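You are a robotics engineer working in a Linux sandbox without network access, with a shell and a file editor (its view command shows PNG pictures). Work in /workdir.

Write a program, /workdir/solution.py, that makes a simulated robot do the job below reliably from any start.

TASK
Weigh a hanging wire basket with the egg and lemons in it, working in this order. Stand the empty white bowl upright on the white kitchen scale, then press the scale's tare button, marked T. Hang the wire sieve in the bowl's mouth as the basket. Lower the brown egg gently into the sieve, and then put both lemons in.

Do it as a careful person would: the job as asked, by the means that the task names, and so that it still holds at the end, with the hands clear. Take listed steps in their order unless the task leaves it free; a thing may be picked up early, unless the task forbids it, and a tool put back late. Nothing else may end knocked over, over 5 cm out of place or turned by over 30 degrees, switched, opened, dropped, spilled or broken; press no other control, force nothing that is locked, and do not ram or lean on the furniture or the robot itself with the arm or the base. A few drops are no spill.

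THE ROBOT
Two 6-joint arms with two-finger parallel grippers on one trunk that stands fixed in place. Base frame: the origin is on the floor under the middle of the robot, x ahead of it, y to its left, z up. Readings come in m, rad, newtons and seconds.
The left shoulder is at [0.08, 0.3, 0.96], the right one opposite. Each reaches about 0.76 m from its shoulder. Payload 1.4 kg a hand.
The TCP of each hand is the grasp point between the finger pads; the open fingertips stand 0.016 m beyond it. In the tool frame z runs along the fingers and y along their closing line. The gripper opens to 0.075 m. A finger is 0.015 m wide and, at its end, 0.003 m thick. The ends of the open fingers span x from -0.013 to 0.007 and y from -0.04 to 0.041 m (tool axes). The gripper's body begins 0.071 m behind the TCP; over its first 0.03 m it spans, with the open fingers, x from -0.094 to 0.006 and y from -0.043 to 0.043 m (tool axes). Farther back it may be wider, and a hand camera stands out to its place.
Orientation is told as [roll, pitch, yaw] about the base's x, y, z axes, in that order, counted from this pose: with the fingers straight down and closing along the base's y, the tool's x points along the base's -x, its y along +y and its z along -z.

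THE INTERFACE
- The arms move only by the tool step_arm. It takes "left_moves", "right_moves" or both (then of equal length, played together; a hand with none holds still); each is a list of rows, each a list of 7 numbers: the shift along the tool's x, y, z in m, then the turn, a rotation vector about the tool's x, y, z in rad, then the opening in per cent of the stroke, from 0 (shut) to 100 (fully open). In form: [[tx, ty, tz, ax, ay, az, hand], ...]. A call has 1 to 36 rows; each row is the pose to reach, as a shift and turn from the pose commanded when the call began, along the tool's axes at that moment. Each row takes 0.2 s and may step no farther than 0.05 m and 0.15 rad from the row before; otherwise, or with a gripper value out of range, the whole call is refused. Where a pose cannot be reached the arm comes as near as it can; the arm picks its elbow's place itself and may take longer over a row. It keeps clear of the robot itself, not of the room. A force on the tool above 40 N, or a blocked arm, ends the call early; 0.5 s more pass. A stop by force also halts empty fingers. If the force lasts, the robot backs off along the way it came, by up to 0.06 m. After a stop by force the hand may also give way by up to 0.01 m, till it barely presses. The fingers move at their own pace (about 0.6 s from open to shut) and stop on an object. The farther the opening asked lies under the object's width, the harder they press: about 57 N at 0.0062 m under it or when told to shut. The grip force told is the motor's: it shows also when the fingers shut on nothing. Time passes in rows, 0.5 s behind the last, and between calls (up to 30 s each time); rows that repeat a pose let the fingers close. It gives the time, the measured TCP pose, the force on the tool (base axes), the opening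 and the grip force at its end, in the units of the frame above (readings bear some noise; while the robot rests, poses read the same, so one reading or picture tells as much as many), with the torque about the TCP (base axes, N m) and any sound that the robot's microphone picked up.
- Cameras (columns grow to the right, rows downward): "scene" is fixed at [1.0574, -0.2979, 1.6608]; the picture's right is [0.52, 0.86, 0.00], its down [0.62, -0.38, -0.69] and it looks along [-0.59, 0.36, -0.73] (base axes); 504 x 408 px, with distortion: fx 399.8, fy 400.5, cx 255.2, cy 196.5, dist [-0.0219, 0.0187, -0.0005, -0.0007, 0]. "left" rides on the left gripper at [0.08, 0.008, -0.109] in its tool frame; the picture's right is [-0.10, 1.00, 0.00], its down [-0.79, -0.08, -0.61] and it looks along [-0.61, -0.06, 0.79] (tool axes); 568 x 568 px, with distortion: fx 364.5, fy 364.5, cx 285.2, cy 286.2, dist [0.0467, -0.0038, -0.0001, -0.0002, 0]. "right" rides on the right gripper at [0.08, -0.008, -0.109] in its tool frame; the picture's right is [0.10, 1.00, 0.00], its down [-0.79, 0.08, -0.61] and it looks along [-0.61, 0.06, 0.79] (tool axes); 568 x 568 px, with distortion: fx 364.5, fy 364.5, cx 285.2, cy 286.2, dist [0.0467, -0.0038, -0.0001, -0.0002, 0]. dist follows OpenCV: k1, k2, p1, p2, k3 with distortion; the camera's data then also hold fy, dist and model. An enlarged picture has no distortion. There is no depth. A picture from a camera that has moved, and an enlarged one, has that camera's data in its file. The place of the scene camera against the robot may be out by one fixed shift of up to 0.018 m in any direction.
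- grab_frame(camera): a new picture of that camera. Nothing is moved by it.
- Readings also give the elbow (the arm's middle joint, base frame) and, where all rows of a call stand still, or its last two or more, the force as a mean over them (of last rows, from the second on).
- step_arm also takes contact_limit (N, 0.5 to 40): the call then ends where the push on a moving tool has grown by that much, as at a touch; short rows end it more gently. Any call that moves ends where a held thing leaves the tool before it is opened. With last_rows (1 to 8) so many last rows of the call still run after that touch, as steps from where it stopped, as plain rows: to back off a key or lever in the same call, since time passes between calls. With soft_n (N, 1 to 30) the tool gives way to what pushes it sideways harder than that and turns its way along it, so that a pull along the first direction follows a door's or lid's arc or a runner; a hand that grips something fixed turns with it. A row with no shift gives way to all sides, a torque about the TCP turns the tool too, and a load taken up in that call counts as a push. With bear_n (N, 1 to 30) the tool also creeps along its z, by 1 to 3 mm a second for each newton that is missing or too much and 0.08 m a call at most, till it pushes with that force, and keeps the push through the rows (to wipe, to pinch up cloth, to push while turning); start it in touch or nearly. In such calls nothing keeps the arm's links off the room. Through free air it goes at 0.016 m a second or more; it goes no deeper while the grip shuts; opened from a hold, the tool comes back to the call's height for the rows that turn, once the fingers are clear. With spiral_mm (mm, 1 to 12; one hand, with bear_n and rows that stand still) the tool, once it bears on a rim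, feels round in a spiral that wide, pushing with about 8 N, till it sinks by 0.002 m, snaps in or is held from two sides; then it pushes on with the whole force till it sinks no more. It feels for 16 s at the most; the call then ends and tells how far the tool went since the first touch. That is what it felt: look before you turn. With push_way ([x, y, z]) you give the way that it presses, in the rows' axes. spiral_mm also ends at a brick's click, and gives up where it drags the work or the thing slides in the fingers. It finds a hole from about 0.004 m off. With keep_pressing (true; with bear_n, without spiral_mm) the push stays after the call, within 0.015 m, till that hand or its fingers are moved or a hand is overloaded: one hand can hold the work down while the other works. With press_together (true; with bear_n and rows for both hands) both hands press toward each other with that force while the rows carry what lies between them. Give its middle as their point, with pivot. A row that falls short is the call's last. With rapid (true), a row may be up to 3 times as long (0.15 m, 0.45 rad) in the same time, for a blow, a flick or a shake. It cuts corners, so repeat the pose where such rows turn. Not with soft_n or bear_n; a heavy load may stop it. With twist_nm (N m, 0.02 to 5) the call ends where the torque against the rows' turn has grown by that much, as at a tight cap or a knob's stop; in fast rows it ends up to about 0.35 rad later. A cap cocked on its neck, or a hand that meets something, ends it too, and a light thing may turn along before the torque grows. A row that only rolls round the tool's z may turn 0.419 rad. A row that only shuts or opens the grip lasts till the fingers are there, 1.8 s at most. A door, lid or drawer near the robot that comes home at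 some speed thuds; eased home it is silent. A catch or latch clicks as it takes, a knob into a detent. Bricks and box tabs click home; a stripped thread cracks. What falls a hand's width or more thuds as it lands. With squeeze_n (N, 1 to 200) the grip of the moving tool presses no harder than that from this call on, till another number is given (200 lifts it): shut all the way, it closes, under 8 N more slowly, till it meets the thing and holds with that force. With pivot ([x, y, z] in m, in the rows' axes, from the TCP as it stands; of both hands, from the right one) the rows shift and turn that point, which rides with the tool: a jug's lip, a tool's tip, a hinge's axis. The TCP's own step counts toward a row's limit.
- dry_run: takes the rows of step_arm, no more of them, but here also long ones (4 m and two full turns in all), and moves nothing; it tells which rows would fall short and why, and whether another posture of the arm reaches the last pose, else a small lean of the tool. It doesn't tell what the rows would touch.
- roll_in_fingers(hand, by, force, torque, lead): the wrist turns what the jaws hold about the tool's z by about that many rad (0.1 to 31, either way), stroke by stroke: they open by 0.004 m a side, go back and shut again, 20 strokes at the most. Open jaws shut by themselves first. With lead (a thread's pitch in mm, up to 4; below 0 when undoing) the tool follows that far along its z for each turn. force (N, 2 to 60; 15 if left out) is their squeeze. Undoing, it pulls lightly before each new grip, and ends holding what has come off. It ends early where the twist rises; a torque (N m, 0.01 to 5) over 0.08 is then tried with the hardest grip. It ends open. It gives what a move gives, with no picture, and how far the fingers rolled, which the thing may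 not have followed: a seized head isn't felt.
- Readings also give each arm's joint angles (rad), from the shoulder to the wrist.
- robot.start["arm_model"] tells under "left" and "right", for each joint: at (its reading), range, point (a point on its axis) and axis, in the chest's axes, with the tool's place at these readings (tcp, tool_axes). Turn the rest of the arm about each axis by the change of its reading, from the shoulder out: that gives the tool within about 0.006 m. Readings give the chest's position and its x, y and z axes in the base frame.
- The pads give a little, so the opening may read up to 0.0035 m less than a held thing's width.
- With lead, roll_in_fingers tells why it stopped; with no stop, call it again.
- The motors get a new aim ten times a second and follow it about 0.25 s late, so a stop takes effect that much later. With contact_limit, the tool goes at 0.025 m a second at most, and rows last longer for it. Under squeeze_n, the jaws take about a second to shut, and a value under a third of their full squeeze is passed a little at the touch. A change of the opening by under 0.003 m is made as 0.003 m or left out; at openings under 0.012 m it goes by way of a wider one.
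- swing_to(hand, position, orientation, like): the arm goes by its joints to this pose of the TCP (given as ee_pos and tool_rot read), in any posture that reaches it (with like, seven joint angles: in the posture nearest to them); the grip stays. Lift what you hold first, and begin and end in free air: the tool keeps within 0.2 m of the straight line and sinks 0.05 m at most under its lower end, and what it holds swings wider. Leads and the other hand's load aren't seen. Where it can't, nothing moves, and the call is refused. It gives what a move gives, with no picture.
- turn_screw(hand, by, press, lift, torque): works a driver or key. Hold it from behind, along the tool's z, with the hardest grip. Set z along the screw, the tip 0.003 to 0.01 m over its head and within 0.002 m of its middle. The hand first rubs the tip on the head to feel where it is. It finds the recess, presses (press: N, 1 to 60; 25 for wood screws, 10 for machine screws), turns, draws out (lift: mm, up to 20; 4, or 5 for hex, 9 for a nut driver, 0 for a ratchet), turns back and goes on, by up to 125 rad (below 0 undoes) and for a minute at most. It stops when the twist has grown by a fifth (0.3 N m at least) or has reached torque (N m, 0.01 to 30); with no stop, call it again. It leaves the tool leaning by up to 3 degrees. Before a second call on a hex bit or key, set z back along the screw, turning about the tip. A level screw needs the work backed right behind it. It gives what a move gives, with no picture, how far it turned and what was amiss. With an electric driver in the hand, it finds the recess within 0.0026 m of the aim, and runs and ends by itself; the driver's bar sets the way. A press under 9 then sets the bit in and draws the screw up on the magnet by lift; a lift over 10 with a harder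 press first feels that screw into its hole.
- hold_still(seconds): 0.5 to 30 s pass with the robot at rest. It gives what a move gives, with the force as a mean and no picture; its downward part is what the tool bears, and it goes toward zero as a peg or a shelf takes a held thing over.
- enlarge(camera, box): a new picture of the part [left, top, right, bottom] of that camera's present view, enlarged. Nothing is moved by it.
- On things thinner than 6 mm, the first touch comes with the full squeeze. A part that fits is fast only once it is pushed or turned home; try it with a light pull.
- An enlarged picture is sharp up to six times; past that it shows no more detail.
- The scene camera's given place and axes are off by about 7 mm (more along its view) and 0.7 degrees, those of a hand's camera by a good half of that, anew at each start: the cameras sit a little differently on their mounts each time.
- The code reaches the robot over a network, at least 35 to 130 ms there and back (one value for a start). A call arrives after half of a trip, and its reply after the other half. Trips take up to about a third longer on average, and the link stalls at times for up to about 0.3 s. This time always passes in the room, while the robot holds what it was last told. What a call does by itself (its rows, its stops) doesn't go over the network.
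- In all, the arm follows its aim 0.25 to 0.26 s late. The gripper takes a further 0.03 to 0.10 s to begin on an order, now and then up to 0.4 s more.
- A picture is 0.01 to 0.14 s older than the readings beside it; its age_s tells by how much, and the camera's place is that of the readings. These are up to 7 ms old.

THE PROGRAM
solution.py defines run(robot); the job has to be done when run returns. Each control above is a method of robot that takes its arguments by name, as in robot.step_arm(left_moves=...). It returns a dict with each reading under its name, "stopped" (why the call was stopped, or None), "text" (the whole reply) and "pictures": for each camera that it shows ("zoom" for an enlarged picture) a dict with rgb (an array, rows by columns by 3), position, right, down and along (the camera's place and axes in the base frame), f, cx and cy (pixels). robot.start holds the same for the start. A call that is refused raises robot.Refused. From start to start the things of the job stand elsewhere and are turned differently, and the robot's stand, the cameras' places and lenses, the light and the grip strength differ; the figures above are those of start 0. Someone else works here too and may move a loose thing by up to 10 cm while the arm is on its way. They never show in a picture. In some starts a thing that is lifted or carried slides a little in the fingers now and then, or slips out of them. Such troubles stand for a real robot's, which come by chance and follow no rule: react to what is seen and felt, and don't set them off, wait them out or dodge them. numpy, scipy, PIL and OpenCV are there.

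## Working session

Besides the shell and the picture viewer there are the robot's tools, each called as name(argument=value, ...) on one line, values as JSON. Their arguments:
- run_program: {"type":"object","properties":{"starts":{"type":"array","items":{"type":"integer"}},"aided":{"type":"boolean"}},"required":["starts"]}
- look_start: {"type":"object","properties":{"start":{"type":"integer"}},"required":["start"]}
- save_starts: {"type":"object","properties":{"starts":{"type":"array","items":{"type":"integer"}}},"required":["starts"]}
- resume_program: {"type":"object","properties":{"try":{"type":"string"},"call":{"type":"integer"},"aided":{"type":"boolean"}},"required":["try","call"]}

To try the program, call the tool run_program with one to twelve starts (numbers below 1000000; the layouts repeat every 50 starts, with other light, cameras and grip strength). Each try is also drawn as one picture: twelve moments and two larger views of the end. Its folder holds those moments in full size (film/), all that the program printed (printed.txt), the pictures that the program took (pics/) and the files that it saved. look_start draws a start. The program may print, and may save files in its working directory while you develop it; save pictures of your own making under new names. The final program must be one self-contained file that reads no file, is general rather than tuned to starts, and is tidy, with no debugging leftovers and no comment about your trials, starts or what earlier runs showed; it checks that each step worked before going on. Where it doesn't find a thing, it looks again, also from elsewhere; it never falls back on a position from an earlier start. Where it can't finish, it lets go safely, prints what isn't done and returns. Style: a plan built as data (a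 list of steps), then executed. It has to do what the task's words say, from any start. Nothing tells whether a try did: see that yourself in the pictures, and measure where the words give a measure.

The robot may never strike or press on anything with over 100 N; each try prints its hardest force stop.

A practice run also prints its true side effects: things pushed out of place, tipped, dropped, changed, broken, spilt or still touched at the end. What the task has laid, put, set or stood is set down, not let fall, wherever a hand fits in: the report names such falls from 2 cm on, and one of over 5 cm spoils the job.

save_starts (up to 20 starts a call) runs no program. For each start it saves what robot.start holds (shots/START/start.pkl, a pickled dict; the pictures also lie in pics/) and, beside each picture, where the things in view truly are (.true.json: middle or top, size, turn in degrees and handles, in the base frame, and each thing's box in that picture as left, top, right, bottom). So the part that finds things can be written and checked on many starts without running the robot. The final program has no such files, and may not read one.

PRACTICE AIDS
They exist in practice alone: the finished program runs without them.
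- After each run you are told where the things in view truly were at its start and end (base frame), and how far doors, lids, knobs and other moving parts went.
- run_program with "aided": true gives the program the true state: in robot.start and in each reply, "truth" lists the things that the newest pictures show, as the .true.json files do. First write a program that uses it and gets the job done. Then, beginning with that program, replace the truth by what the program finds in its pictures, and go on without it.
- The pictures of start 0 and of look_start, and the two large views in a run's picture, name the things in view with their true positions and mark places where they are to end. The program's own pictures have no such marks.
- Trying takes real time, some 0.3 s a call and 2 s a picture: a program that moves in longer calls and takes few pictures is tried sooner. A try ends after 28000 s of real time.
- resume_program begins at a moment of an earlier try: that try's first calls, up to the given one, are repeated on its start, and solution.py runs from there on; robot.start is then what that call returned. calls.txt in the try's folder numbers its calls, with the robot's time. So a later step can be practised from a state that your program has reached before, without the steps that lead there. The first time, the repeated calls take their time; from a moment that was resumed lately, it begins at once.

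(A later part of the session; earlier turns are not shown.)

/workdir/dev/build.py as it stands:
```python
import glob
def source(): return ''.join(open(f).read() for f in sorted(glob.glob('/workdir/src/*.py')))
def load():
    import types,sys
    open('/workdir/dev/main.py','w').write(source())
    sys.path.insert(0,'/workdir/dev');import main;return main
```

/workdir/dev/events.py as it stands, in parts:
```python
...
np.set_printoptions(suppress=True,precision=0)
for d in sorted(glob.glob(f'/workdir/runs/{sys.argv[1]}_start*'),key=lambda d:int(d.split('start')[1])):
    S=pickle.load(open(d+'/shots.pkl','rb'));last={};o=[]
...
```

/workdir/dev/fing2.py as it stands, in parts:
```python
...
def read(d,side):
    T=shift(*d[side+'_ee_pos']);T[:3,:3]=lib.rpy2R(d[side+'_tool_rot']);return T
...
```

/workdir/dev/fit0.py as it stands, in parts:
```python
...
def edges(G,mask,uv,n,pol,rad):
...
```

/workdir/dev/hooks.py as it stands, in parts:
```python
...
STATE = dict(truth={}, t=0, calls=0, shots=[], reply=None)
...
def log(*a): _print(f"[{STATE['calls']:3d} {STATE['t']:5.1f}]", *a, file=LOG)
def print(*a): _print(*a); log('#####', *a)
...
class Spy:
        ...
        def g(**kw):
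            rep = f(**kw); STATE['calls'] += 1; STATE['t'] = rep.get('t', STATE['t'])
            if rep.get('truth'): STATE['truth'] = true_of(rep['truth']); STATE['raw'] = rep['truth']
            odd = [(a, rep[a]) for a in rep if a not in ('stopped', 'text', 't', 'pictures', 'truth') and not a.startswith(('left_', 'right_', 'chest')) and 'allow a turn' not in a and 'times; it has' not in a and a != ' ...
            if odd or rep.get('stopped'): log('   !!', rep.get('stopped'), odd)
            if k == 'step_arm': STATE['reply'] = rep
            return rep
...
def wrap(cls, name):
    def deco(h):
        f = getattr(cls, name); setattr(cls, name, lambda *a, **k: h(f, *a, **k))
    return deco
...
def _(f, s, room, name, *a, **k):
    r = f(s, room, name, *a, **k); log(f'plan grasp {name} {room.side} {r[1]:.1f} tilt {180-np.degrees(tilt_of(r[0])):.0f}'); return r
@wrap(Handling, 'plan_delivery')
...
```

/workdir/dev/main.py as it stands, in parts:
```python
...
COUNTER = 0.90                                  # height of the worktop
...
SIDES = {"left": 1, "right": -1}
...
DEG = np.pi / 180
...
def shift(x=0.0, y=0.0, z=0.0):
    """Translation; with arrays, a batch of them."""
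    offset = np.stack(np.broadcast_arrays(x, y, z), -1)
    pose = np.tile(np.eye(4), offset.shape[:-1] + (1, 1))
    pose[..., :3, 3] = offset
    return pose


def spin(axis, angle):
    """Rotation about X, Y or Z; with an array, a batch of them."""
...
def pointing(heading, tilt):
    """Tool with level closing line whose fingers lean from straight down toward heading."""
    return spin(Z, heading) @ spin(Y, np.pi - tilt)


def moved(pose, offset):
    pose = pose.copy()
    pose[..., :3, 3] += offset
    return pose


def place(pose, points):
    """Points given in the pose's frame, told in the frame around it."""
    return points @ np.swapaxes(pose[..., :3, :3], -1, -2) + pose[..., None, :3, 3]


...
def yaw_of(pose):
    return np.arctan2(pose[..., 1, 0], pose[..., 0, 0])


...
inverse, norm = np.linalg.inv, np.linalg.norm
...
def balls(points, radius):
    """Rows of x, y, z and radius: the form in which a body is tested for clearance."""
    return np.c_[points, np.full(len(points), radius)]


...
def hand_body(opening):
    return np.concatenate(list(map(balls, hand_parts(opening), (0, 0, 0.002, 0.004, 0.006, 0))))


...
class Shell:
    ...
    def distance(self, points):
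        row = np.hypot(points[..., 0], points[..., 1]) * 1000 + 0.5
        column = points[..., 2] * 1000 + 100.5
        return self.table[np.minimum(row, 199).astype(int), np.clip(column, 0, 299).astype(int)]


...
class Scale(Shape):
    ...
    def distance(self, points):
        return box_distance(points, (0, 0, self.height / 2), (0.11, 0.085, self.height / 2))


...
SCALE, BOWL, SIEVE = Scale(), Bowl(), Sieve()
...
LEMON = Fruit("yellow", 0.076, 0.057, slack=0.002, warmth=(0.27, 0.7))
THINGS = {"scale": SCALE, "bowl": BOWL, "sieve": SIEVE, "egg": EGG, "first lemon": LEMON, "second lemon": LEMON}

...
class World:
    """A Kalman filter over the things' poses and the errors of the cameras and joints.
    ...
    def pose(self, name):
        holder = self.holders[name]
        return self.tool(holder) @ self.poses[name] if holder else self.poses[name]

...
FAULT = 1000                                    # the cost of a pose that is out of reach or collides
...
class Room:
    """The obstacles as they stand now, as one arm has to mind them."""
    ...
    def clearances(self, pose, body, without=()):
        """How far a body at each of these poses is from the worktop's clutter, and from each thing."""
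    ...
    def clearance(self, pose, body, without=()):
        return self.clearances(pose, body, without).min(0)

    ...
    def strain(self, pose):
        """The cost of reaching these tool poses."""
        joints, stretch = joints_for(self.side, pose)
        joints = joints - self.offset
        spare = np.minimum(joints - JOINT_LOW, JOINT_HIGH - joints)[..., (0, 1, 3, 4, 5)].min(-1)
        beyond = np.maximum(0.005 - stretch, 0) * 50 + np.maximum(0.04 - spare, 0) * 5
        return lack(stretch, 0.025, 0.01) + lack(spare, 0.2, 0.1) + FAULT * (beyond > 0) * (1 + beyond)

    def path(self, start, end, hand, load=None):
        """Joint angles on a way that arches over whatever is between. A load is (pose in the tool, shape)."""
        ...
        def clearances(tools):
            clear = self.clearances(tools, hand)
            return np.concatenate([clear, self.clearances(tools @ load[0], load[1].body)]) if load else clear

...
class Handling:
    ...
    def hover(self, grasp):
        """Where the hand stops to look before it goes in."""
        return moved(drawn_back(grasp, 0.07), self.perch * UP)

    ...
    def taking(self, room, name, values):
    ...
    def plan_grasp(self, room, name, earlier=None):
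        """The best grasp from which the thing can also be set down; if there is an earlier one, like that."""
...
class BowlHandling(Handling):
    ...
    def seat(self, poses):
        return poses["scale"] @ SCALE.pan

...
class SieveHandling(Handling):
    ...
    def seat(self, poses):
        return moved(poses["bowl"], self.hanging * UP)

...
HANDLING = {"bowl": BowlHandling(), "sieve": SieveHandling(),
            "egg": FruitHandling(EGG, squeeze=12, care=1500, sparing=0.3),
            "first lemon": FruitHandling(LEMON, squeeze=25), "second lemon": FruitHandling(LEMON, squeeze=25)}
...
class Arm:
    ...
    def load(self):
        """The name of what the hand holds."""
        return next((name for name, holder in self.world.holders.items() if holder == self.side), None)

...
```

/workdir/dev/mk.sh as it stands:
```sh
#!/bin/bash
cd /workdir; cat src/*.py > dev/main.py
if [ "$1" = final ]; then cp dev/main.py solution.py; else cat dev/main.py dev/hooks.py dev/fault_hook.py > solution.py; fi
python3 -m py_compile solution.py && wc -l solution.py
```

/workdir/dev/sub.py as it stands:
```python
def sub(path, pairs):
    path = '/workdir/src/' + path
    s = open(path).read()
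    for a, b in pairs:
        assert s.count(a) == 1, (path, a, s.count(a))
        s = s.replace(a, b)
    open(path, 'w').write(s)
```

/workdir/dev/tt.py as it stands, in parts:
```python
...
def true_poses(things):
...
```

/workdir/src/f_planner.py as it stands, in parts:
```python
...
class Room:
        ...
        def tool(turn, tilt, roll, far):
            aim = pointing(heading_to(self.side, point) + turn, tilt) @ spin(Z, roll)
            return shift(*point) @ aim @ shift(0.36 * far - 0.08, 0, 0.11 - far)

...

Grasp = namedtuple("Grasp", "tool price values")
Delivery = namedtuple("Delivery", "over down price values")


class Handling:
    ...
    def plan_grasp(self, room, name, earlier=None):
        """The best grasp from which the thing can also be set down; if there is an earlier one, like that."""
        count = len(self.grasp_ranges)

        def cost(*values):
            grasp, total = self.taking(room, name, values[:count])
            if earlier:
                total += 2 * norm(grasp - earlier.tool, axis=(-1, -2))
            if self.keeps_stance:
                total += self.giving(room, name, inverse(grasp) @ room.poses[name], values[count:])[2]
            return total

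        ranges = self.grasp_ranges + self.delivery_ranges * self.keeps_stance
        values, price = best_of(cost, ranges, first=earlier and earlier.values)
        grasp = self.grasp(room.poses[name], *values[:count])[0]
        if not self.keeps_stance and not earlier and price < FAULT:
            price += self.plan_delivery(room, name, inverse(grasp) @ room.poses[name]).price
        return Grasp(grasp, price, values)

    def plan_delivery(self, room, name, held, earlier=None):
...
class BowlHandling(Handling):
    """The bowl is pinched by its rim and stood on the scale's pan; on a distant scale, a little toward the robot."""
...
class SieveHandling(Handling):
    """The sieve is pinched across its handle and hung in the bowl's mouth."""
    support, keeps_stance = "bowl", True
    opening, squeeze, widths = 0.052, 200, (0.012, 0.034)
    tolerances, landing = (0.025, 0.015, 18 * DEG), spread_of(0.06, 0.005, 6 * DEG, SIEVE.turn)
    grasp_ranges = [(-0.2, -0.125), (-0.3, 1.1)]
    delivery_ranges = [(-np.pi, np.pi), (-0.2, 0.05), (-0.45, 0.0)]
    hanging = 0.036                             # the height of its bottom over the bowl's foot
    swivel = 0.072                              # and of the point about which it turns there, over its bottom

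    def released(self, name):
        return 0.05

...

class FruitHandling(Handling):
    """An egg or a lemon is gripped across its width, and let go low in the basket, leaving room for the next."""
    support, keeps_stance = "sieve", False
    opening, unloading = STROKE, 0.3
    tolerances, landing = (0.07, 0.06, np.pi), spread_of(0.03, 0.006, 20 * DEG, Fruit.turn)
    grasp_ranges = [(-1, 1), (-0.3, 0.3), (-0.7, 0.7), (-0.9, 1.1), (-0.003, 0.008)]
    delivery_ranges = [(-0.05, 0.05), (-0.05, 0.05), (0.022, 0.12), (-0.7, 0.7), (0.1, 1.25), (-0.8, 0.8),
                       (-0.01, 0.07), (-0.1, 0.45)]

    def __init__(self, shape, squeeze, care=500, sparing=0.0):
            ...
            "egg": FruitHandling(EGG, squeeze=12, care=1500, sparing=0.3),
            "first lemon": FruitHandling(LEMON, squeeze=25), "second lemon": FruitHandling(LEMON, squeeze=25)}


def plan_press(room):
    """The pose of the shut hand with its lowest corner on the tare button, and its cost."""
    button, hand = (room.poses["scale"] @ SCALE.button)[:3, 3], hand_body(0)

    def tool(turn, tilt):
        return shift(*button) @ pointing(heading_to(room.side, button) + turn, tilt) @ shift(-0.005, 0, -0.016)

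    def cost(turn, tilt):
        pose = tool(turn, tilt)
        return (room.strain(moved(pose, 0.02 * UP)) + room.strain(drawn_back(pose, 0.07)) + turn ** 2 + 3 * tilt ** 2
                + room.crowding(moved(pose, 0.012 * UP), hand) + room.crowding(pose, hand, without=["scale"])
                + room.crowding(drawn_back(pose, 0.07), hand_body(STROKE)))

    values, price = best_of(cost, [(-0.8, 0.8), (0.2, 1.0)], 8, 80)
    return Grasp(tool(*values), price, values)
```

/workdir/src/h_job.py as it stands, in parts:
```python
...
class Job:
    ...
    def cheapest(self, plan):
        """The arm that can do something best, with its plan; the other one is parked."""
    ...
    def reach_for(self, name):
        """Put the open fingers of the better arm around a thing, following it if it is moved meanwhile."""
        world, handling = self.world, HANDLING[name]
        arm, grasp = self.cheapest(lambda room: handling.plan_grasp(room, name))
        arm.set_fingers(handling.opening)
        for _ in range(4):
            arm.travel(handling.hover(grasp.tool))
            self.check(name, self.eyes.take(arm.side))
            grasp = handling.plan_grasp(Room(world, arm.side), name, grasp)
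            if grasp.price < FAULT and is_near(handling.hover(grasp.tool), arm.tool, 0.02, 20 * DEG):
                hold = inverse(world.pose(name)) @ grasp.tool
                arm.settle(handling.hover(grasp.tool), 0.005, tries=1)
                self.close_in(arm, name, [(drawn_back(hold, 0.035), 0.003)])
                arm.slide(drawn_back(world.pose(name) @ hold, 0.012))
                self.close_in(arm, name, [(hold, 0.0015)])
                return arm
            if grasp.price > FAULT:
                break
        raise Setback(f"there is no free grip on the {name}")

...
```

View /workdir/view/a.png

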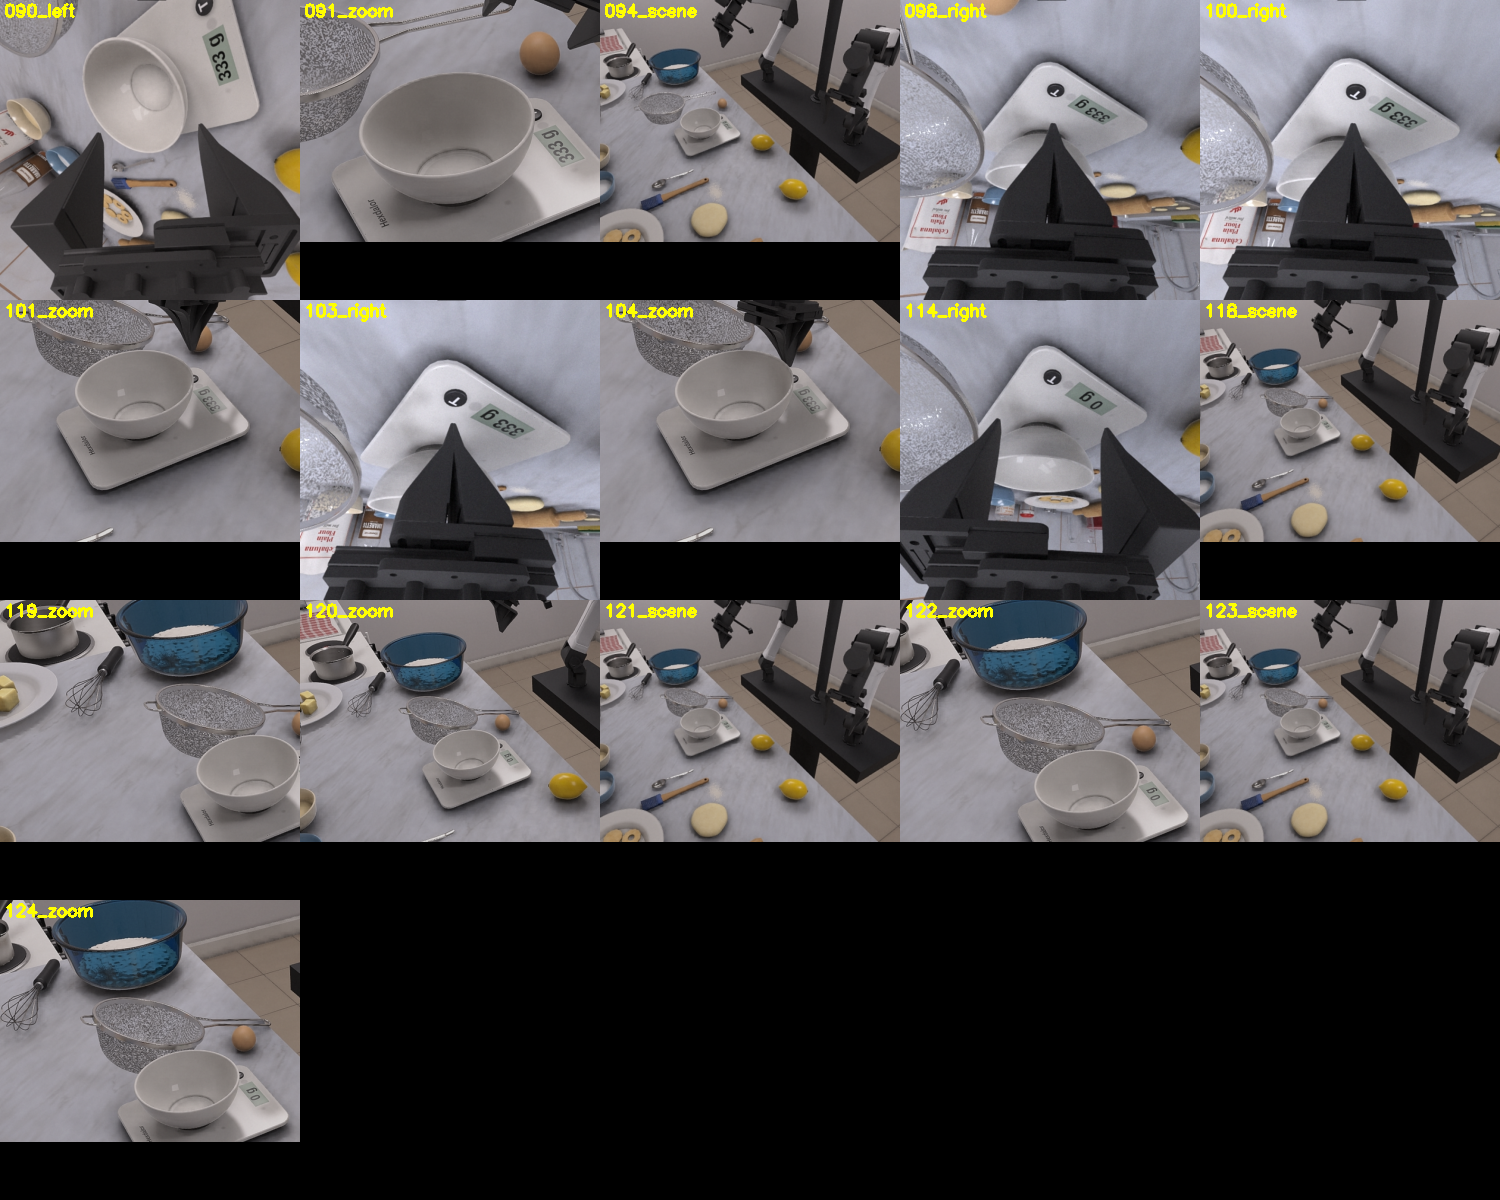

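```bash
cd /workdir && ls dev; nproc
```

```text
V.pkl
__pycache__
build.py
col.py
dg.py
events.py
fault_hook.py
faults.py
fing.py
fing2.py
fit0.py
fit1.py
geo0.py
geo1.py
geo2.py
geo3.py
hooks.py
lg.sh
lib.py
main.py
mk.sh
mkset.py
mont.py
shots.py
sub.py
t_all.py
t_bench.py
t_chan.py
t_disp.py
t_egg.py
t_find.py
t_held.py
t_look.py
t_mc.py
t_mc2.py
t_moved.py
t_par.py
t_path.py
t_plan.py
t_plan2.py
t_rank.py
t_rank2.py
t_refit.py
t_replay.py
t_rest.py
t_rim.py
t_scan.py
t_scan2.py
t_side.py
t_sv.py
t_z.py
tt.py
2
```

```bash
cd /workdir && cat dev/t_mc2.py; echo ------; cat dev/t_plan2.py | head -60; echo -----; cat dev/t_moved.py | head -40
```

```text
import sys
sys.argv=['x','sieve']+sys.argv[1:]
from t_mc import *
def one2(k):
    s,v,W=scene(k);h=HANDLING['sieve'];out=f'{k} s{s} by {v[:2]*100} sieve {W.poses["sieve"][:2,3]*1e3} yaw {np.degrees(yaw_of(W.poses["sieve"])):.0f} bowl {W.poses["bowl"][:2,3]*1e3} egg {W.poses["egg"][:2,3]*1e3}\n'
    for side in SIDES:
        room=Room(W,side)
        # taking alone
        v1,c1=best_of(lambda *x:h.taking(room,'sieve',x)[1],h.grasp_ranges)
        g=h.plan_grasp(room,'sieve')
        t=h.taking(room,'sieve',g.values[:2]);gv=h.giving(room,'sieve',inverse(t[0])@room.poses['sieve'],g.values[2:])
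        cl=room.clearances(g.tool,hand_body(h.opening))
        out+=f'   {side} alone {v1*100} {c1:.0f} | both {g.values*100} take {t[1]:.0f} give {gv[2]:.0f} strain over {room.strain(gv[0]):.0f} down {room.strain(gv[1]):.0f} clear {cl*1e3}\n'
    return out
if __name__=='__main__':
    for l in Pool(2).imap(one2,map(int,sys.argv[2:])): print(l,end='')
------
import build;M=build.load()
from main import *
import pickle,lib,json,time,glob,tt,sys
from multiprocessing import Pool
np.set_printoptions(suppress=True,linewidth=170,precision=0)
def one(s):
    d=pickle.load(open(f'/workdir/shots/{s}/start.pkl','rb'))
    T=tt.true_poses(json.load(open(glob.glob(f'/workdir/shots/{s}/pics/*scene.true.json')[0]))['things'])
    if len(T)<6: return f'{s} incomplete'
    W=World(d);out=f"{s:2d} {T['scale'][:2,3]*100}";tm=0
    for n in T:W.put(n,T[n],np.ones(6)*.001)
    for n,h in HANDLING.items():
        t=time.time();P={side:h.plan_grasp(Room(W,side),n) for side in SIDES};side=min(P,key=lambda k:P[k][1]);g=P[side][0]
        park=np.array([45*DEG*SIDES[side],-0.45,1.55,1.4,0,0]);room=Room(W,side)
        def clr(q,hand,held=None):
            Q=tool_at(side,q)[8:-8];c=room.clearance(Q,hand).min()
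            return f'{min(c,room.clearance(Q@held,THINGS[n].body).min() if held is not None else 1)*1e3:.0f}'
        try: c1=clr(room.path(park,joints_for(side,h.hover(g))[0],hand_body(h.opening)),hand_body(h.opening))
        except Setback: c1='XX'
        held=inverse(g)@W.pose(n);W.origins[n]=W.pose(n);W.holders[n]=side;room=Room(W,side)
        over,down,c,_=h.plan_delivery(room,n,held);goal=down@held
        try: c2=clr(room.path(joints_for(side,moved(g,.024*UP))[0],joints_for(side,over)[0],hand_body(.03),(held,THINGS[n])),hand_body(.03),held)
        except Setback: c2='XX'
        tm=max(tm,time.time()-t);W.holders[n]=None;sup=W.pose(h.support);rel=(goal-sup)[:3,3]*1e3
        out+=f" | {side[0]} {P[side].price:.0f} t{180-np.degrees(tilt_of(g)):.0f}>{180-np.degrees(tilt_of(down)):.0f} p{c1}/{c2}"
        if not h.keeps_stance:
            out+=f" r{np.hypot(*rel[:2]):.0f} z{rel[2]:.0f} c{room.clearance(down,hand_body(h.released(n)))*1e3:.0f}"
            goal=shift(*goal[:3,3])@spin(Z,yaw_of(goal))
            if n!='second lemon': goal[2,3]=sup[2,3]+THINGS[n].radius+.005;goal[:2,3]=sup[:2,3]+rel[:2]*1e-3*min(1,28/np.hypot(*rel[:2]))
        if n=='sieve': goal=goal@shift(.005)@spin(Y,-3*DEG)
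        W.poses[n]=goal
        if n=="sieve": break
    return out+f' {tm:.0f}s'
if __name__=='__main__':
    for l in Pool(2).imap(one,map(int,sys.argv[1:])): print(l,flush=True)
-----
"t_moved.py name run:call ... : displace the guess, refit and search"
from shots import *
n=sys.argv[1];rng=np.random.default_rng(1)
for a in sys.argv[2:]:
    r,c=a.split(':');S=load(r);k=[i for i,s in enumerate(S) if s['call']==int(c)][0]
    W,E,v=setup(S[k]);true=W.poses[n].copy();o='';g0=E.refit(v,n);f=[]
    for t in range(10):
        ang=rng.uniform(0,6.3);d=rng.uniform(.02,.1);g=moved(true,np.array([np.cos(ang),np.sin(ang),0])*d)
        W.poses[n]=g;s=E.refit(v,n);f.append('None' if not s else f'{s.match:.2f}'+'+'*int(norm((W.camera(v)@s.relative-true)[:3,3])<.012))
        s=E.search(v,n,g,(.13,.13),W.spreads[n]);k2=0 if not s else 1 if norm((W.camera(v)@s.relative-true)[:3,3])<.015 else 2
        o+='-+'[k2] if k2<2 else f'X{s.match:.2f}'
    eye=(inverse(true)@W.camera(v))[:3,3];print(a,'elev %.2f'%((eye[2]-THINGS[n].height)/np.hypot(*eye[:2])),g0 and round(g0.match,2),' '.join(f),o)
```

```bash
cd /workdir && cat dev/t_mc.py; cat dev/build.py; cat > /tmp/t5.py <<'EOF'
import sys; sys.path.insert(0,'/workdir/dev')
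import build;M=build.load()
from main import *
import pickle
np.set_printoptions(suppress=True,linewidth=170,precision=0)
d=pickle.load(open('/workdir/shots/0/start.pkl','rb'));W=World(d)
def put(n,P): W.put(n,P,np.ones(6)*.001)
put('scale',shift(.56,.01,.9));put('bowl',shift(.574,.007,.918));W.origins['bowl']=shift(.58,.21,.9)
put('egg',shift(.418,-.138,.921)@spin(Z,-23*DEG));put('first lemon',shift(.417,.18,.928));put('second lemon',shift(.447,.404,.929))
h=HANDLING['sieve']
for L in SIEVE.leanings:
    P=shift(0,0,.9)@spin(Z,3*DEG)@L; c=(P@shift(-.0625,0,.0545))[:3,3]; P=moved(P,np.r_[.514-c[0],-.174-c[1],0]); put('sieve',P)
    print('mid z %.1f'%(c[2]*1e3),P[:3,3]*1e3,'handle end',(P@shift(-.234,0,.0815))[:3,3]*1e3)
    room=Room(W,'right');g=h.plan_grasp(room,'sieve');t=h.taking(room,'sieve',g.values[:2])
    print('  price',round(g.price),g.values*100,'take',round(float(t[1])),'strain',room.strain(g.tool),room.strain(h.hover(g.tool)),'clear',room.clearances(g.tool,hand_body(h.opening))*1e3)
EOF
cd dev && python3 /tmp/t5.py
```

```text
"t_mc.py name count [seed]: move a thing at random by up to 10 cm and plan its grasp"
import build;M=build.load()
from main import *
import pickle,lib,json,time,glob,tt,sys
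from multiprocessing import Pool
np.set_printoptions(suppress=True,linewidth=170,precision=0)
n=sys.argv[1]
def points(name,P):
    s=THINGS[name]
    b=np.r_[s.wall.body,balls(s.edges[0][56::2,2],.002)] if name=='sieve' else s.body
    return place(P,b[:,:3]),b[:,3]
def scene(k):
    rng=np.random.default_rng(k)
    while True:
        s=rng.integers(20);d=pickle.load(open(f'/workdir/shots/{s}/start.pkl','rb'))
        T=tt.true_poses(json.load(open(glob.glob(f'/workdir/shots/{s}/pics/*scene.true.json')[0]))['things'])
        if len(T)<6: continue
        W=World(d)
        for m in T:W.put(m,T[m],np.ones(6)*.001)
        for m,h in HANDLING.items():
            if m==n or m=='first lemon' and n=='second lemon' and 0:break
            W.origins[m]=W.poses[m];W.poses[m]=moved(h.seat(W.poses),{'bowl':(-.01,0,0),'sieve':(0,0,0),'egg':(.028,.01,0),'first lemon':(0,-.028,0)}[m])
        a=rng.uniform(0,6.3);v=rng.uniform(.03,.1)*np.array([np.cos(a),np.sin(a),0]);P=moved(T[n],v)
        P=shift(*P[:2,3],COUNTER)@spin(Z,yaw_of(P)+rng.normal()*.1)@(SIEVE.leanings[1] if n=='sieve' else THINGS[n].stance)
        p,r=points(n,P)
        if P[0,3]-.03<T['scale'][0,3]-.215:continue
        if all((THINGS[m].distance(place(inverse(W.poses[m]),p))-r).min()>.003 for m in T if m!=n):break
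    W.poses[n]=P;return s,v,W
def one(k):
    s,v,W=scene(k);h=HANDLING[n]
    R={side:h.plan_grasp(Room(W,side),n) for side in SIDES};side=min(R,key=lambda k:R[k][1]);g=R[side]
    c=Room(W,side).clearance(g.tool,hand_body(h.opening))
    return f"{k} s{s} by{v[:2]*100} {side[0]} {g.price:.0f} t{180-np.degrees(tilt_of(g.tool)):.0f} c{c*1e3:.0f}"+(' FAIL' if g.price>FAULT else '')+(f' {g.values*100}' if n=='sieve' else '')
if __name__=='__main__':
    k0=int(sys.argv[3]) if sys.argv[3:] else 0
    for l in Pool(2).imap(one,range(k0,k0+int(sys.argv[2]))): print(l,flush=True)
import glob
def source(): return ''.join(open(f).read() for f in sorted(glob.glob('/workdir/src/*.py')))
def load():
    import types,sys
    open('/workdir/dev/main.py','w').write(source())
    sys.path.insert(0,'/workdir/dev');import main;return main
mid z 947.1 [ 582. -170.  900.] handle end [ 341. -183.  954.]
  price 4 [-14.  78.  12.  -0.  -6.] take 4 strain 0.0 0.0 clear [41. 78. 94.  8. 94. 94. 13.]
mid z 941.8 [ 588. -170.  904.] handle end [ 341. -183.  926.]
  price 5 [-12.  78.  14.  -0.  -8.] take 4 strain 0.0 0.0 clear [13. 74. 94.  7. 94. 94. 13.]
mid z 938.4 [ 592. -170.  911.] handle end [ 345. -183.  901.]
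  price 1407 [-18.  27.  31.  -1. -24.] take 1404 strain 0.0 0.0 clear [-6. 84. 94. -6. 94. 94. 13.]
```

```bash
cat > /tmp/t6.py <<'EOF'
"t6.py variant count: move the sieve or the egg at random before the sieve is taken"
import sys; sys.path.insert(0,'/workdir/dev')
import build;M=build.load()
from main import *
import pickle,json,glob,tt
from multiprocessing import Pool
np.set_printoptions(suppress=True,linewidth=170,precision=0)
def points(name,P):
    s=THINGS[name]
    b=np.r_[s.wall.body,balls(s.edges[0][56::2,2],.002)] if name=='sieve' else s.body
    return place(P,b[:,:3]),b[:,3]
def scene(k):
    rng=np.random.default_rng(k);n='egg' if k%4==3 else 'sieve'
    while True:
        s=rng.integers(20);d=pickle.load(open(f'/workdir/shots/{s}/start.pkl','rb'))
        T=tt.true_poses(json.load(open(glob.glob(f'/workdir/shots/{s}/pics/*scene.true.json')[0]))['things'])
        if len(T)<6: continue
        W=World(d)
        for m in T:W.put(m,T[m],np.ones(6)*.001)
        W.origins['bowl']=W.poses['bowl'];W.poses['bowl']=moved(HANDLING['bowl'].seat(W.poses),(-.01,0,0))
        a=rng.uniform(0,6.3);v=rng.uniform(.03,.1)*np.array([np.cos(a),np.sin(a),0]);P=moved(T[n],v)
        P=shift(*P[:2,3],COUNTER)@spin(Z,yaw_of(P)+rng.normal()*.1)@(SIEVE.leanings[k%4] if n=='sieve' else THINGS[n].stance)
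        if n=='sieve': P=moved(P,np.r_[P[:2,0]*(0,.006,.011)[k%4],0])
        p,r=points(n,P)
        if P[0,3]-.03<T['scale'][0,3]-.215:continue
        if all((THINGS[m].distance(place(inverse(W.poses[m]),p))-r).min()>.001 for m in T if m!=n):break
    W.poses[n]=P;return s,v,W
class Loose(SieveHandling):
    grasp_ranges=[(-0.2,-0.11),(-0.3,1.1),(-.009,.009),(0,.007)]
    def grasp(self,pose,along,tilt,aside,depth):
        grasp=pose@shift(along,aside,SIEVE.height)@pointing(0,tilt)@shift(0.005,0,depth)
        return grasp,((along+0.14)/0.02)**2+(tilt-0.5)**2*4+(aside/.003)**2+((depth-.007)/.002)**2
class Rim(SieveHandling):
    opening,perch=.044,.07
    grasp_ranges=[(-np.pi,np.pi),(-0.3,1.1),(-1,1)]
    def grasp(self,pose,around,tilt,way):
        wall=pose@spin(Z,around)@shift(0.081,0,0.069)@spin(Y,17*DEG)
        return wall@pointing(np.sign(way)*np.pi/2,tilt),2*tilt**2
H={'now':HANDLING['sieve'],'loose':Loose(),'rim':Rim()}
def one(k):
    s,v,W=scene(k);out={}
    for key in sys.argv[1].split(','):
        if out and min(out.values())<30: break
        out[key]=round(min(H[key].plan_grasp(Room(W,side),'sieve').price for side in (('right',) if key!='rim' else SIDES)))
    return k,s,v,out
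if __name__=='__main__':
    R=Pool(2).map(one,range(int(sys.argv[2])))
    for kind in range(4):
        r=[x for x in R if x[0]%4==kind];print(['6.5','14','21.5','egg'][kind],len(r),'first fails',sum(list(x[3].values())[0]>FAULT for x in r))
        for k,s,v,o in r:
            if list(o.values())[0]>30: print('   ',k,s,v[:2]*100,o)
EOF
cd /workdir/dev && time OMP_NUM_THREADS=1 python3 /tmp/t6.py now,loose,rim 160
```

```text
6.5 40 first fails 0
14 40 first fails 0
21.5 40 first fails 0
egg 40 first fails 0
real	2m27.426s
user	4m35.310s
sys	0m10.792s
```

```bash
cat > /workdir/dev/ends.py <<'EOF'
"ends.py RUN: the last hand or enlarged picture and the scale's display at the end of each try"
import glob,sys,cv2,numpy as np
ims=[]
for d in sorted(glob.glob(f'/workdir/runs/{sys.argv[1]}_start*'),key=lambda d:int(d.split('start')[1])):
    if sys.argv[2:] and d.split('start')[1] not in sys.argv[2:]: continue
    fs=sorted(glob.glob(d+'/pics/*.png'));hand=[f for f in fs if 'left' in f or 'right' in f][-1]
    im=cv2.resize(cv2.imread(hand),(360,360),interpolation=cv2.INTER_AREA)
    cv2.putText(im,d.split('start')[1],(4,24),0,.9,(0,0,255),2);ims.append(im)
while len(ims)%4: ims.append(np.zeros_like(ims[0]))
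cv2.imwrite('/workdir/view/a.png',np.vstack([np.hstack(ims[i:i+4]) for i in range(0,len(ims),4)]))
EOF
python3 /workdir/dev/ends.py 024
```

```text
(no output)
```

View /workdir/view/a.png

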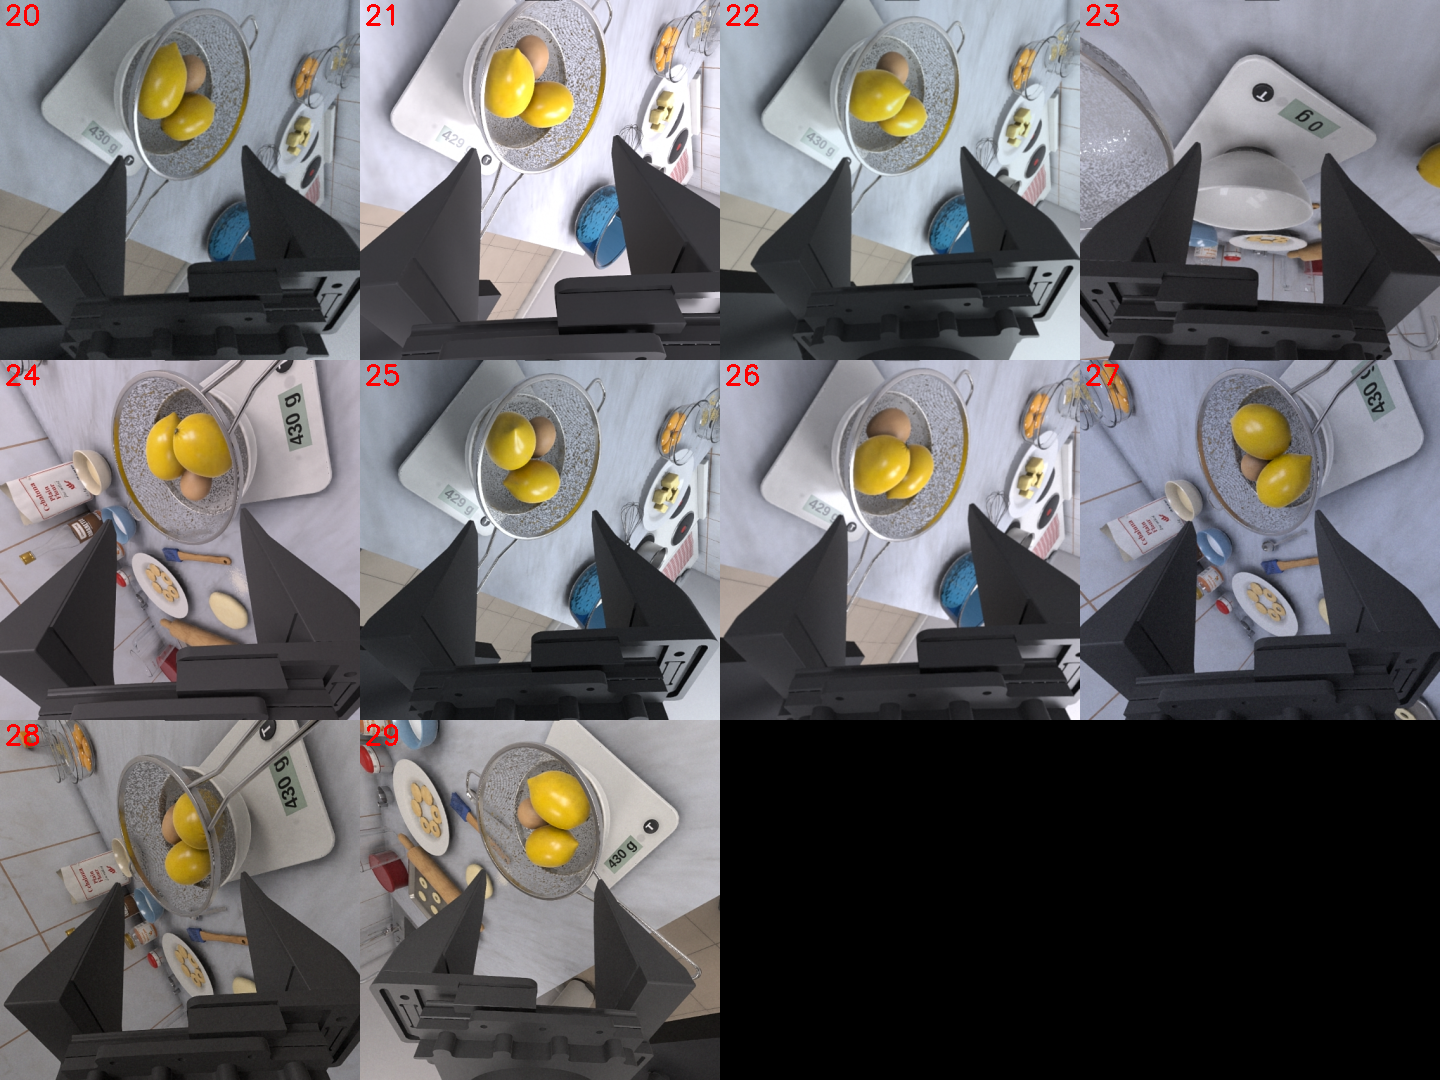

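```bash
cd /workdir && md5sum solution.py /tmp/final_v1.py
cp /tmp/final_v1.py dev/final_v1.py
cat > /tmp/t7.py <<'EOF'
import sys; sys.path.insert(0,'/tmp')
from t6 import *
d=pickle.load(open('/workdir/shots/0/start.pkl','rb'))
def case(a):
    L,dx,dy=a;W=World(d)
    def put(n,P): W.put(n,P,np.ones(6)*.001)
    put('scale',shift(.56,.01,.9));put('bowl',shift(.574,.007,.918));W.origins['bowl']=shift(.58,.21,.9)
    put('egg',shift(.42,-.14,.921)@spin(Z,-22*DEG));put('first lemon',shift(.417,.18,.928));put('second lemon',shift(.447,.404,.929))
    P=shift(.667+(0,.006,.011)[L]+dx,-.19+dy,.9)@spin(Z,3*DEG)@SIEVE.leanings[L];p,r=points('sieve',P)
    if min((THINGS[m].distance(place(inverse(W.poses[m]),p))-r).min() for m in W.poses)<0: return '      touches     '
    put('sieve',P)
    return ' '.join('%5d'%min(H[k].plan_grasp(Room(W,s),'sieve').price for s in (SIDES if k=='rim' else ['right'])) for k in H)+' '
if __name__=='__main__':
    DY=(0,.01,.02,.03,.04)
    with Pool(2) as pool:
        for L in (1,2):
            print('leaning',L,'(now loose rim) dy =',DY)
            for dx in (-.1,-.085,-.07,-.05,-.02): print('%6.3f'%dx,'|'.join(pool.map(case,[(L,dx,dy) for dy in DY])),flush=True)
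EOF
cd dev && time OMP_NUM_THREADS=1 python3 /tmp/t7.py
```

```text
284bde2162aa8599bbbc2377050153ea  solution.py
284bde2162aa8599bbbc2377050153ea  /tmp/final_v1.py
leaning 1 (now loose rim) dy = (0, 0.01, 0.02, 0.03, 0.04)
-0.100     3     3     5 |    5     5     6 |    7     6     6 |    8     6     6 |      touches     
-0.085     3     3     6 |    4     4     6 |    5     5     6 |    5     4     6 |      touches     
-0.070     3     3     6 |    4     4     6 |    4     4     6 |    4     4     6 |      touches     
-0.050     4     4     7 |    4     4     7 |    4     4     7 |    4     4     7 |      touches     
-0.020     4     4     7 |    4     4     7 |    4     4     7 |      touches     |      touches     
leaning 2 (now loose rim) dy = (0, 0.01, 0.02, 0.03, 0.04)
-0.100     4     4     6 |  986     9     6 | 1158    22     6 | 1244    32     6 |      touches     
-0.085     4     4     6 | 1030     6     6 | 1429     7     6 |      touches     |      touches     
-0.070     4     4     6 |    5     5     6 |    6     5     7 |      touches     |      touches     
-0.050     4     4     6 |    4     5     6 |    5     5     7 |      touches     |      touches     
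-0.020     5     5     7 |    5     5     7 |    5     5     8 |    5     5     8 |      touches     
real	2m30.595s
user	4m9.483s
sys	0m16.169s
```

```bash
cat > /tmp/t8.py <<'EOF'
import sys; sys.path.insert(0,'/tmp')
from t6 import *
d=pickle.load(open('/workdir/shots/0/start.pkl','rb'))
def variant(opening,inner,aside,depth):
    class V(Loose): grasp_ranges=[(-0.2,inner),(-0.3,1.1),(-aside,aside),(depth,.007)]
    v=V();v.opening=opening;return v
VS={'o52 in125 depth':variant(.052,-.125,1e-5,0),'o52 in115 depth':variant(.052,-.115,1e-5,0),'o44 in125':variant(.044,-.125,1e-5,.0069),
    'o44 in120 depth':variant(.044,-.12,1e-5,0),'o40 in120 depth':variant(.04,-.12,1e-5,0),'o44 in120 depth aside4':variant(.044,-.12,.004,0)}
def case(a):
    key,dx,dy=a;W=World(d);h=VS[key]
    def put(n,P): W.put(n,P,np.ones(6)*.001)
    put('scale',shift(.56,.01,.9));put('bowl',shift(.574,.007,.918));W.origins['bowl']=shift(.58,.21,.9)
    put('egg',shift(.42,-.14,.921)@spin(Z,-22*DEG));put('first lemon',shift(.417,.18,.928));put('second lemon',shift(.447,.404,.929))
    put('sieve',shift(.678+dx,-.19+dy,.9)@spin(Z,3*DEG)@SIEVE.leanings[2]);room=Room(W,'right');g=h.plan_grasp(room,'sieve')
    v=g.values;return '%5d a%.0f t%.0f s%.0f d%.0f c%.0f'%(g.price,v[0]*1e3,np.degrees(v[1]),v[2]*1e3,v[3]*1e3,room.clearance(g.tool,hand_body(h.opening))*1e3)
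if __name__=='__main__':
    with Pool(2) as pool:
        for key in VS: print('%-24s'%key,'|'.join(pool.map(case,[(key,*c) for c in ((-.085,.01),(-.085,.02),(-.1,.02),(-.1,.03))])),flush=True)
EOF
cd /workdir/dev && time OMP_NUM_THREADS=1 python3 /tmp/t8.py
```

```text
o52 in125 depth             29 a-177 t17 s-0 d1 c1| 1141 a-186 t14 s-0 d0 c-2|   25 a-175 t18 s0 d1 c2|   31 a-178 t16 s-0 d0 c1
o52 in115 depth              6 a-115 t35 s0 d7 c5|    8 a-115 t29 s0 d7 c4|   24 a-175 t18 s-0 d2 c1|   31 a-178 t16 s-0 d0 c1
o44 in125                   11 a-125 t28 s0 d7 c2| 1345 a-181 t16 s-0 d7 c-5| 1095 a-171 t20 s0 d7 c-1| 1225 a-176 t19 s0 d7 c-3
o44 in120 depth              6 a-120 t31 s-0 d7 c5|   21 a-120 t25 s0 d6 c1|   21 a-173 t19 s-0 d2 c2|   29 a-177 t16 s-0 d0 c1
o40 in120 depth              6 a-120 t35 s0 d7 c5|   16 a-120 t28 s-0 d7 c2|   19 a-171 t19 s-0 d2 c2|   30 a-177 t16 s0 d1 c1
o44 in120 depth aside4       6 a-120 t36 s-2 d6 c5|   21 a-120 t23 s-1 d4 c2|   19 a-170 t19 s-3 d3 c2|   28 a-177 t17 s-2 d0 c1
real	0m21.313s
user	0m38.704s
sys	0m2.123s
```

```bash
cd /workdir && python3 - <<'EOF'
exec(open('/workdir/dev/sub.py').read())
sub('f_planner.py', [
('''Grasp = namedtuple("Grasp", "tool price values")
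Delivery = namedtuple("Delivery", "over down price values")
''','''Grasp = namedtuple("Grasp", "tool price values handling")
Delivery = namedtuple("Delivery", "over down price values")
Press = namedtuple("Press", "tool price")
'''),
('''        return Grasp(grasp, price, values)
''','''        return Grasp(grasp, price, values, self)
'''),
('''    opening, squeeze, widths = 0.052, 200, (0.012, 0.034)
''','''    opening, squeeze, widths = 0.052, 200, (0.002, 0.034)
'''),
('''class FruitHandling(Handling):
''','''class SieveRimHandling(SieveHandling):
    """Where its handle is hard to get at, the sieve is pinched by its rim."""
    grasp_ranges, perch = BowlHandling.grasp_ranges, BowlHandling.perch
    reluctance = 12                             # the cost of not taking it by the handle

    def grasp(self, pose, around, tilt, way):
        wall = pose @ spin(Z, around) @ shift(0.081, 0, 0.069) @ spin(Y, 19 * DEG)
        return wall @ pointing(np.sign(way) * np.pi / 2, tilt), 2 * tilt ** 2 + self.reluctance


class FruitHandling(Handling):
'''),
('''squeeze=25), "second lemon": FruitHandling(LEMON, squeeze=25)}

''','''squeeze=25), "second lemon": FruitHandling(LEMON, squeeze=25)}
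SECOND_CHOICE = {"sieve": SieveRimHandling()}


def choose_grasp(room, name):
    """The cheapest of all the ways to grip a thing."""
    grasps = [handling.plan_grasp(room, name) for handling in (HANDLING[name], SECOND_CHOICE.get(name)) if handling]
    return min(grasps, key=lambda grasp: grasp.price)

'''),
('''    return Grasp(tool(*values), price, values)
''','''    return Press(tool(*values), price)
'''),
])
sub('h_job.py', [('''        world, handling = self.world, HANDLING[name]
        arm, grasp = self.cheapest(lambda room: handling.plan_grasp(room, name))
''','''        arm, grasp = self.cheapest(lambda room: choose_grasp(room, name))
        world, handling = self.world, grasp.handling
''')])
s=open('/workdir/dev/hooks.py').read()
s=s.replace("log(f'plan grasp {name} {room.side} {r[1]:.1f} tilt","log(f'plan grasp {name} {type(s).__name__[:8]} {room.side} {r[1]:.1f} {r[2]*100} tilt")
open('/workdir/dev/hooks.py','w').write(s)
EOF
grep -h "plan grasp sieve right" runs/02[0-3]*/log.txt | awk '{print $(NF-2)}' | sort -n | awk '{a[NR]=$1} END{print "handle prices: n",NR,"median",a[int(NR/2)],"p90",a[int(NR*.9)]; for(i=NR-15;i<=NR;i++) printf a[i]" "; print ""}'
cat > /tmp/t9.py <<'EOF'
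import sys; sys.path.insert(0,'/tmp')
from t6 import *
def one(s):
    d=pickle.load(open(f'/workdir/shots/{s}/start.pkl','rb'))
    T=tt.true_poses(json.load(open(glob.glob(f'/workdir/shots/{s}/pics/*scene.true.json')[0]))['things'])
    if len(T)<6: return f'{s} incomplete'
    W=World(d)
    for m in T:W.put(m,T[m],np.ones(6)*.001)
    W.origins['bowl']=W.poses['bowl'];W.poses['bowl']=moved(HANDLING['bowl'].seat(W.poses),(-.01,0,0))
    return f"{s} {T['scale'][:2,3]*100} "+' | '.join(f"{side[0]} {type(h).__name__[5:8]} {g.price:.0f} {g.values[:3]*100}" for h in (HANDLING['sieve'],SECOND_CHOICE['sieve']) for side in SIDES for g in [h.plan_grasp(Room(W,side),'sieve')])
if __name__=='__main__':
    for l in Pool(2).imap(one,range(20)): print(l,flush=True)
EOF
cd dev && OMP_NUM_THREADS=1 python3 /tmp/t9.py
```

```text
handle prices: n 66 median 5.9 p90 8.1
6.6 6.8 6.8 6.9 6.9 6.9 7.1 8.0 8.1 9.0 38.1 1163.1 2123.5 2123.5 2123.5 2123.5 
0 [56.  1.] l Han 1474 [-19. 105. -59.] | r Han 5 [-15.  75.  13.] | l Rim 4628 [ 149.  110. -100.] | r Rim 20 [266.  79. -57.]
1 [51.  1.] l Han 18 [-17. 103. -21.] | r Han 4 [-14.  69.  11.] | l Rim 32 [185. 110. -79.] | r Rim 18 [-231.   56.   35.]
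2 [56. -4.] l Han 9693 [-19. 110. -49.] | r Han 5 [-15.  68.   8.] | l Rim 9680 [148. 110.  -9.] | r Rim 19 [269.  69. -44.]
3 [61.  1.] l Han 5153 [-19. 110.  27.] | r Han 7 [-15.  75.  35.] | l Rim 10699 [148. 110. -51.] | r Rim 23 [258.  92. -19.]
4 [61. -9.] l Han 19240 [-19. 105. -32.] | r Han 6 [-15.  70.   7.] | l Rim 20136 [148. 110. -57.] | r Rim 21 [266.  77. -33.]
5 [61. -4.] l Han 12343 [ -19.  105. -115.] | r Han 6 [-15.  76.  10.] | l Rim 15201 [148. 110. -76.] | r Rim 21 [263.  84. -37.]
6 [56. -4.] l Han 9693 [-19. 110. -56.] | r Han 5 [-14.  68.   9.] | l Rim 9681 [148. 110. -94.] | r Rim 19 [269.  71. -32.]
7 [61.  1.] l Han 5151 [-19. 110.   6.] | r Han 6 [-15.  82.  14.] | l Rim 10698 [ 148.  110. -100.] | r Rim 22 [257.  93. -62.]
8 [56. -4.] l Han 9645 [ -19.  105. -128.] | r Han 5 [-14.  69.   8.] | l Rim 9680 [148. 110. -92.] | r Rim 19 [269.  69. -44.]
9 [61. -9.] l Han 19251 [-19. 105. -94.] | r Han 6 [-15.  65.  34.] | l Rim 20140 [148. 110. -37.] | r Rim 21 [263.  74. -72.]
10 [51. -4.] l Han 7721 [-19. 105. -49.] | r Han 4 [-14.  66.   7.] | l Rim 4211 [ 148.  110. -100.] | r Rim 18 [-278.   11.   93.]
11 [51. -4.] l Han 7721 [-19. 105. -52.] | r Han 4 [-14.  66.   7.] | l Rim 4211 [148. 110. -41.] | r Rim 18 [-286.    9.   63.]
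12 [61.  1.] l Han 5151 [-19. 110.  -7.] | r Han 6 [-15.  82.  14.] | l Rim 10700 [ 148.  110. -100.] | r Rim 22 [255.  95. -38.]
13 [51. -9.] l Han 15008 [ -19.  105. -117.] | r Han 4 [-14.  62.   4.] | l Rim 9879 [ 147.  110. -100.] | r Rim 17 [278.  47. -16.]
14 [56. -4.] l Han 9645 [-19. 105. -48.] | r Han 5 [-14.  69.   8.] | l Rim 9680 [148. 110. -26.] | r Rim 19 [269.  69. -44.]
15 [56. -9.] l Han 16741 [-19. 105. -52.] | r Han 5 [-14.  63.   4.] | l Rim 14829 [ 148.  110. -100.] | r Rim 19 [273.  61.  -2.]
16 [61.  1.] l Han 5151 [-19. 110.  21.] | r Han 6 [-15.  79.  23.] | l Rim 10698 [148. 110. -32.] | r Rim 22 [258.  91. -81.]
17 [61.  1.] l Han 5153 [-19. 110. -12.] | r Han 6 [-15.  83.  14.] | l Rim 10698 [148. 110. -88.] | r Rim 22 [257.  93. -53.]
18 [61.  1.] l Han 5155 [-19. 110. -66.] | r Han 7 [-15.  78.  26.] | l Rim 10700 [148. 110. -75.] | r Rim 22 [258.  91. -35.]
19 [56. -4.] l Han 9633 [-19. 105. -26.] | r Han 5 [-14.  68.   8.] | l Rim 9681 [148. 110. -63.] | r Rim 19 [268.  72. -50.]
```

```bash
cd /workdir && python3 dev/faults.py && cat > dev/fault_hook.py <<'EOF'
@wrap(Job, 'survey')
def _(f, s):
    L = STATE['truth'].get('lemons', [])
    if 'rim' not in STATE:
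        STATE['rim'] = not any(norm(l[:2] - p) < .003 for l in L for p in ((.447, .404), (.506, .304), (.417, .18), (.413, .124)))
        SieveRimHandling.reluctance = -12 if STATE['rim'] else 12
        if STATE['rim']: print('FORCED RIM')
    return f(s)
EOF
dev/mk.sh
```

```text
{}
1916 solution.py
```

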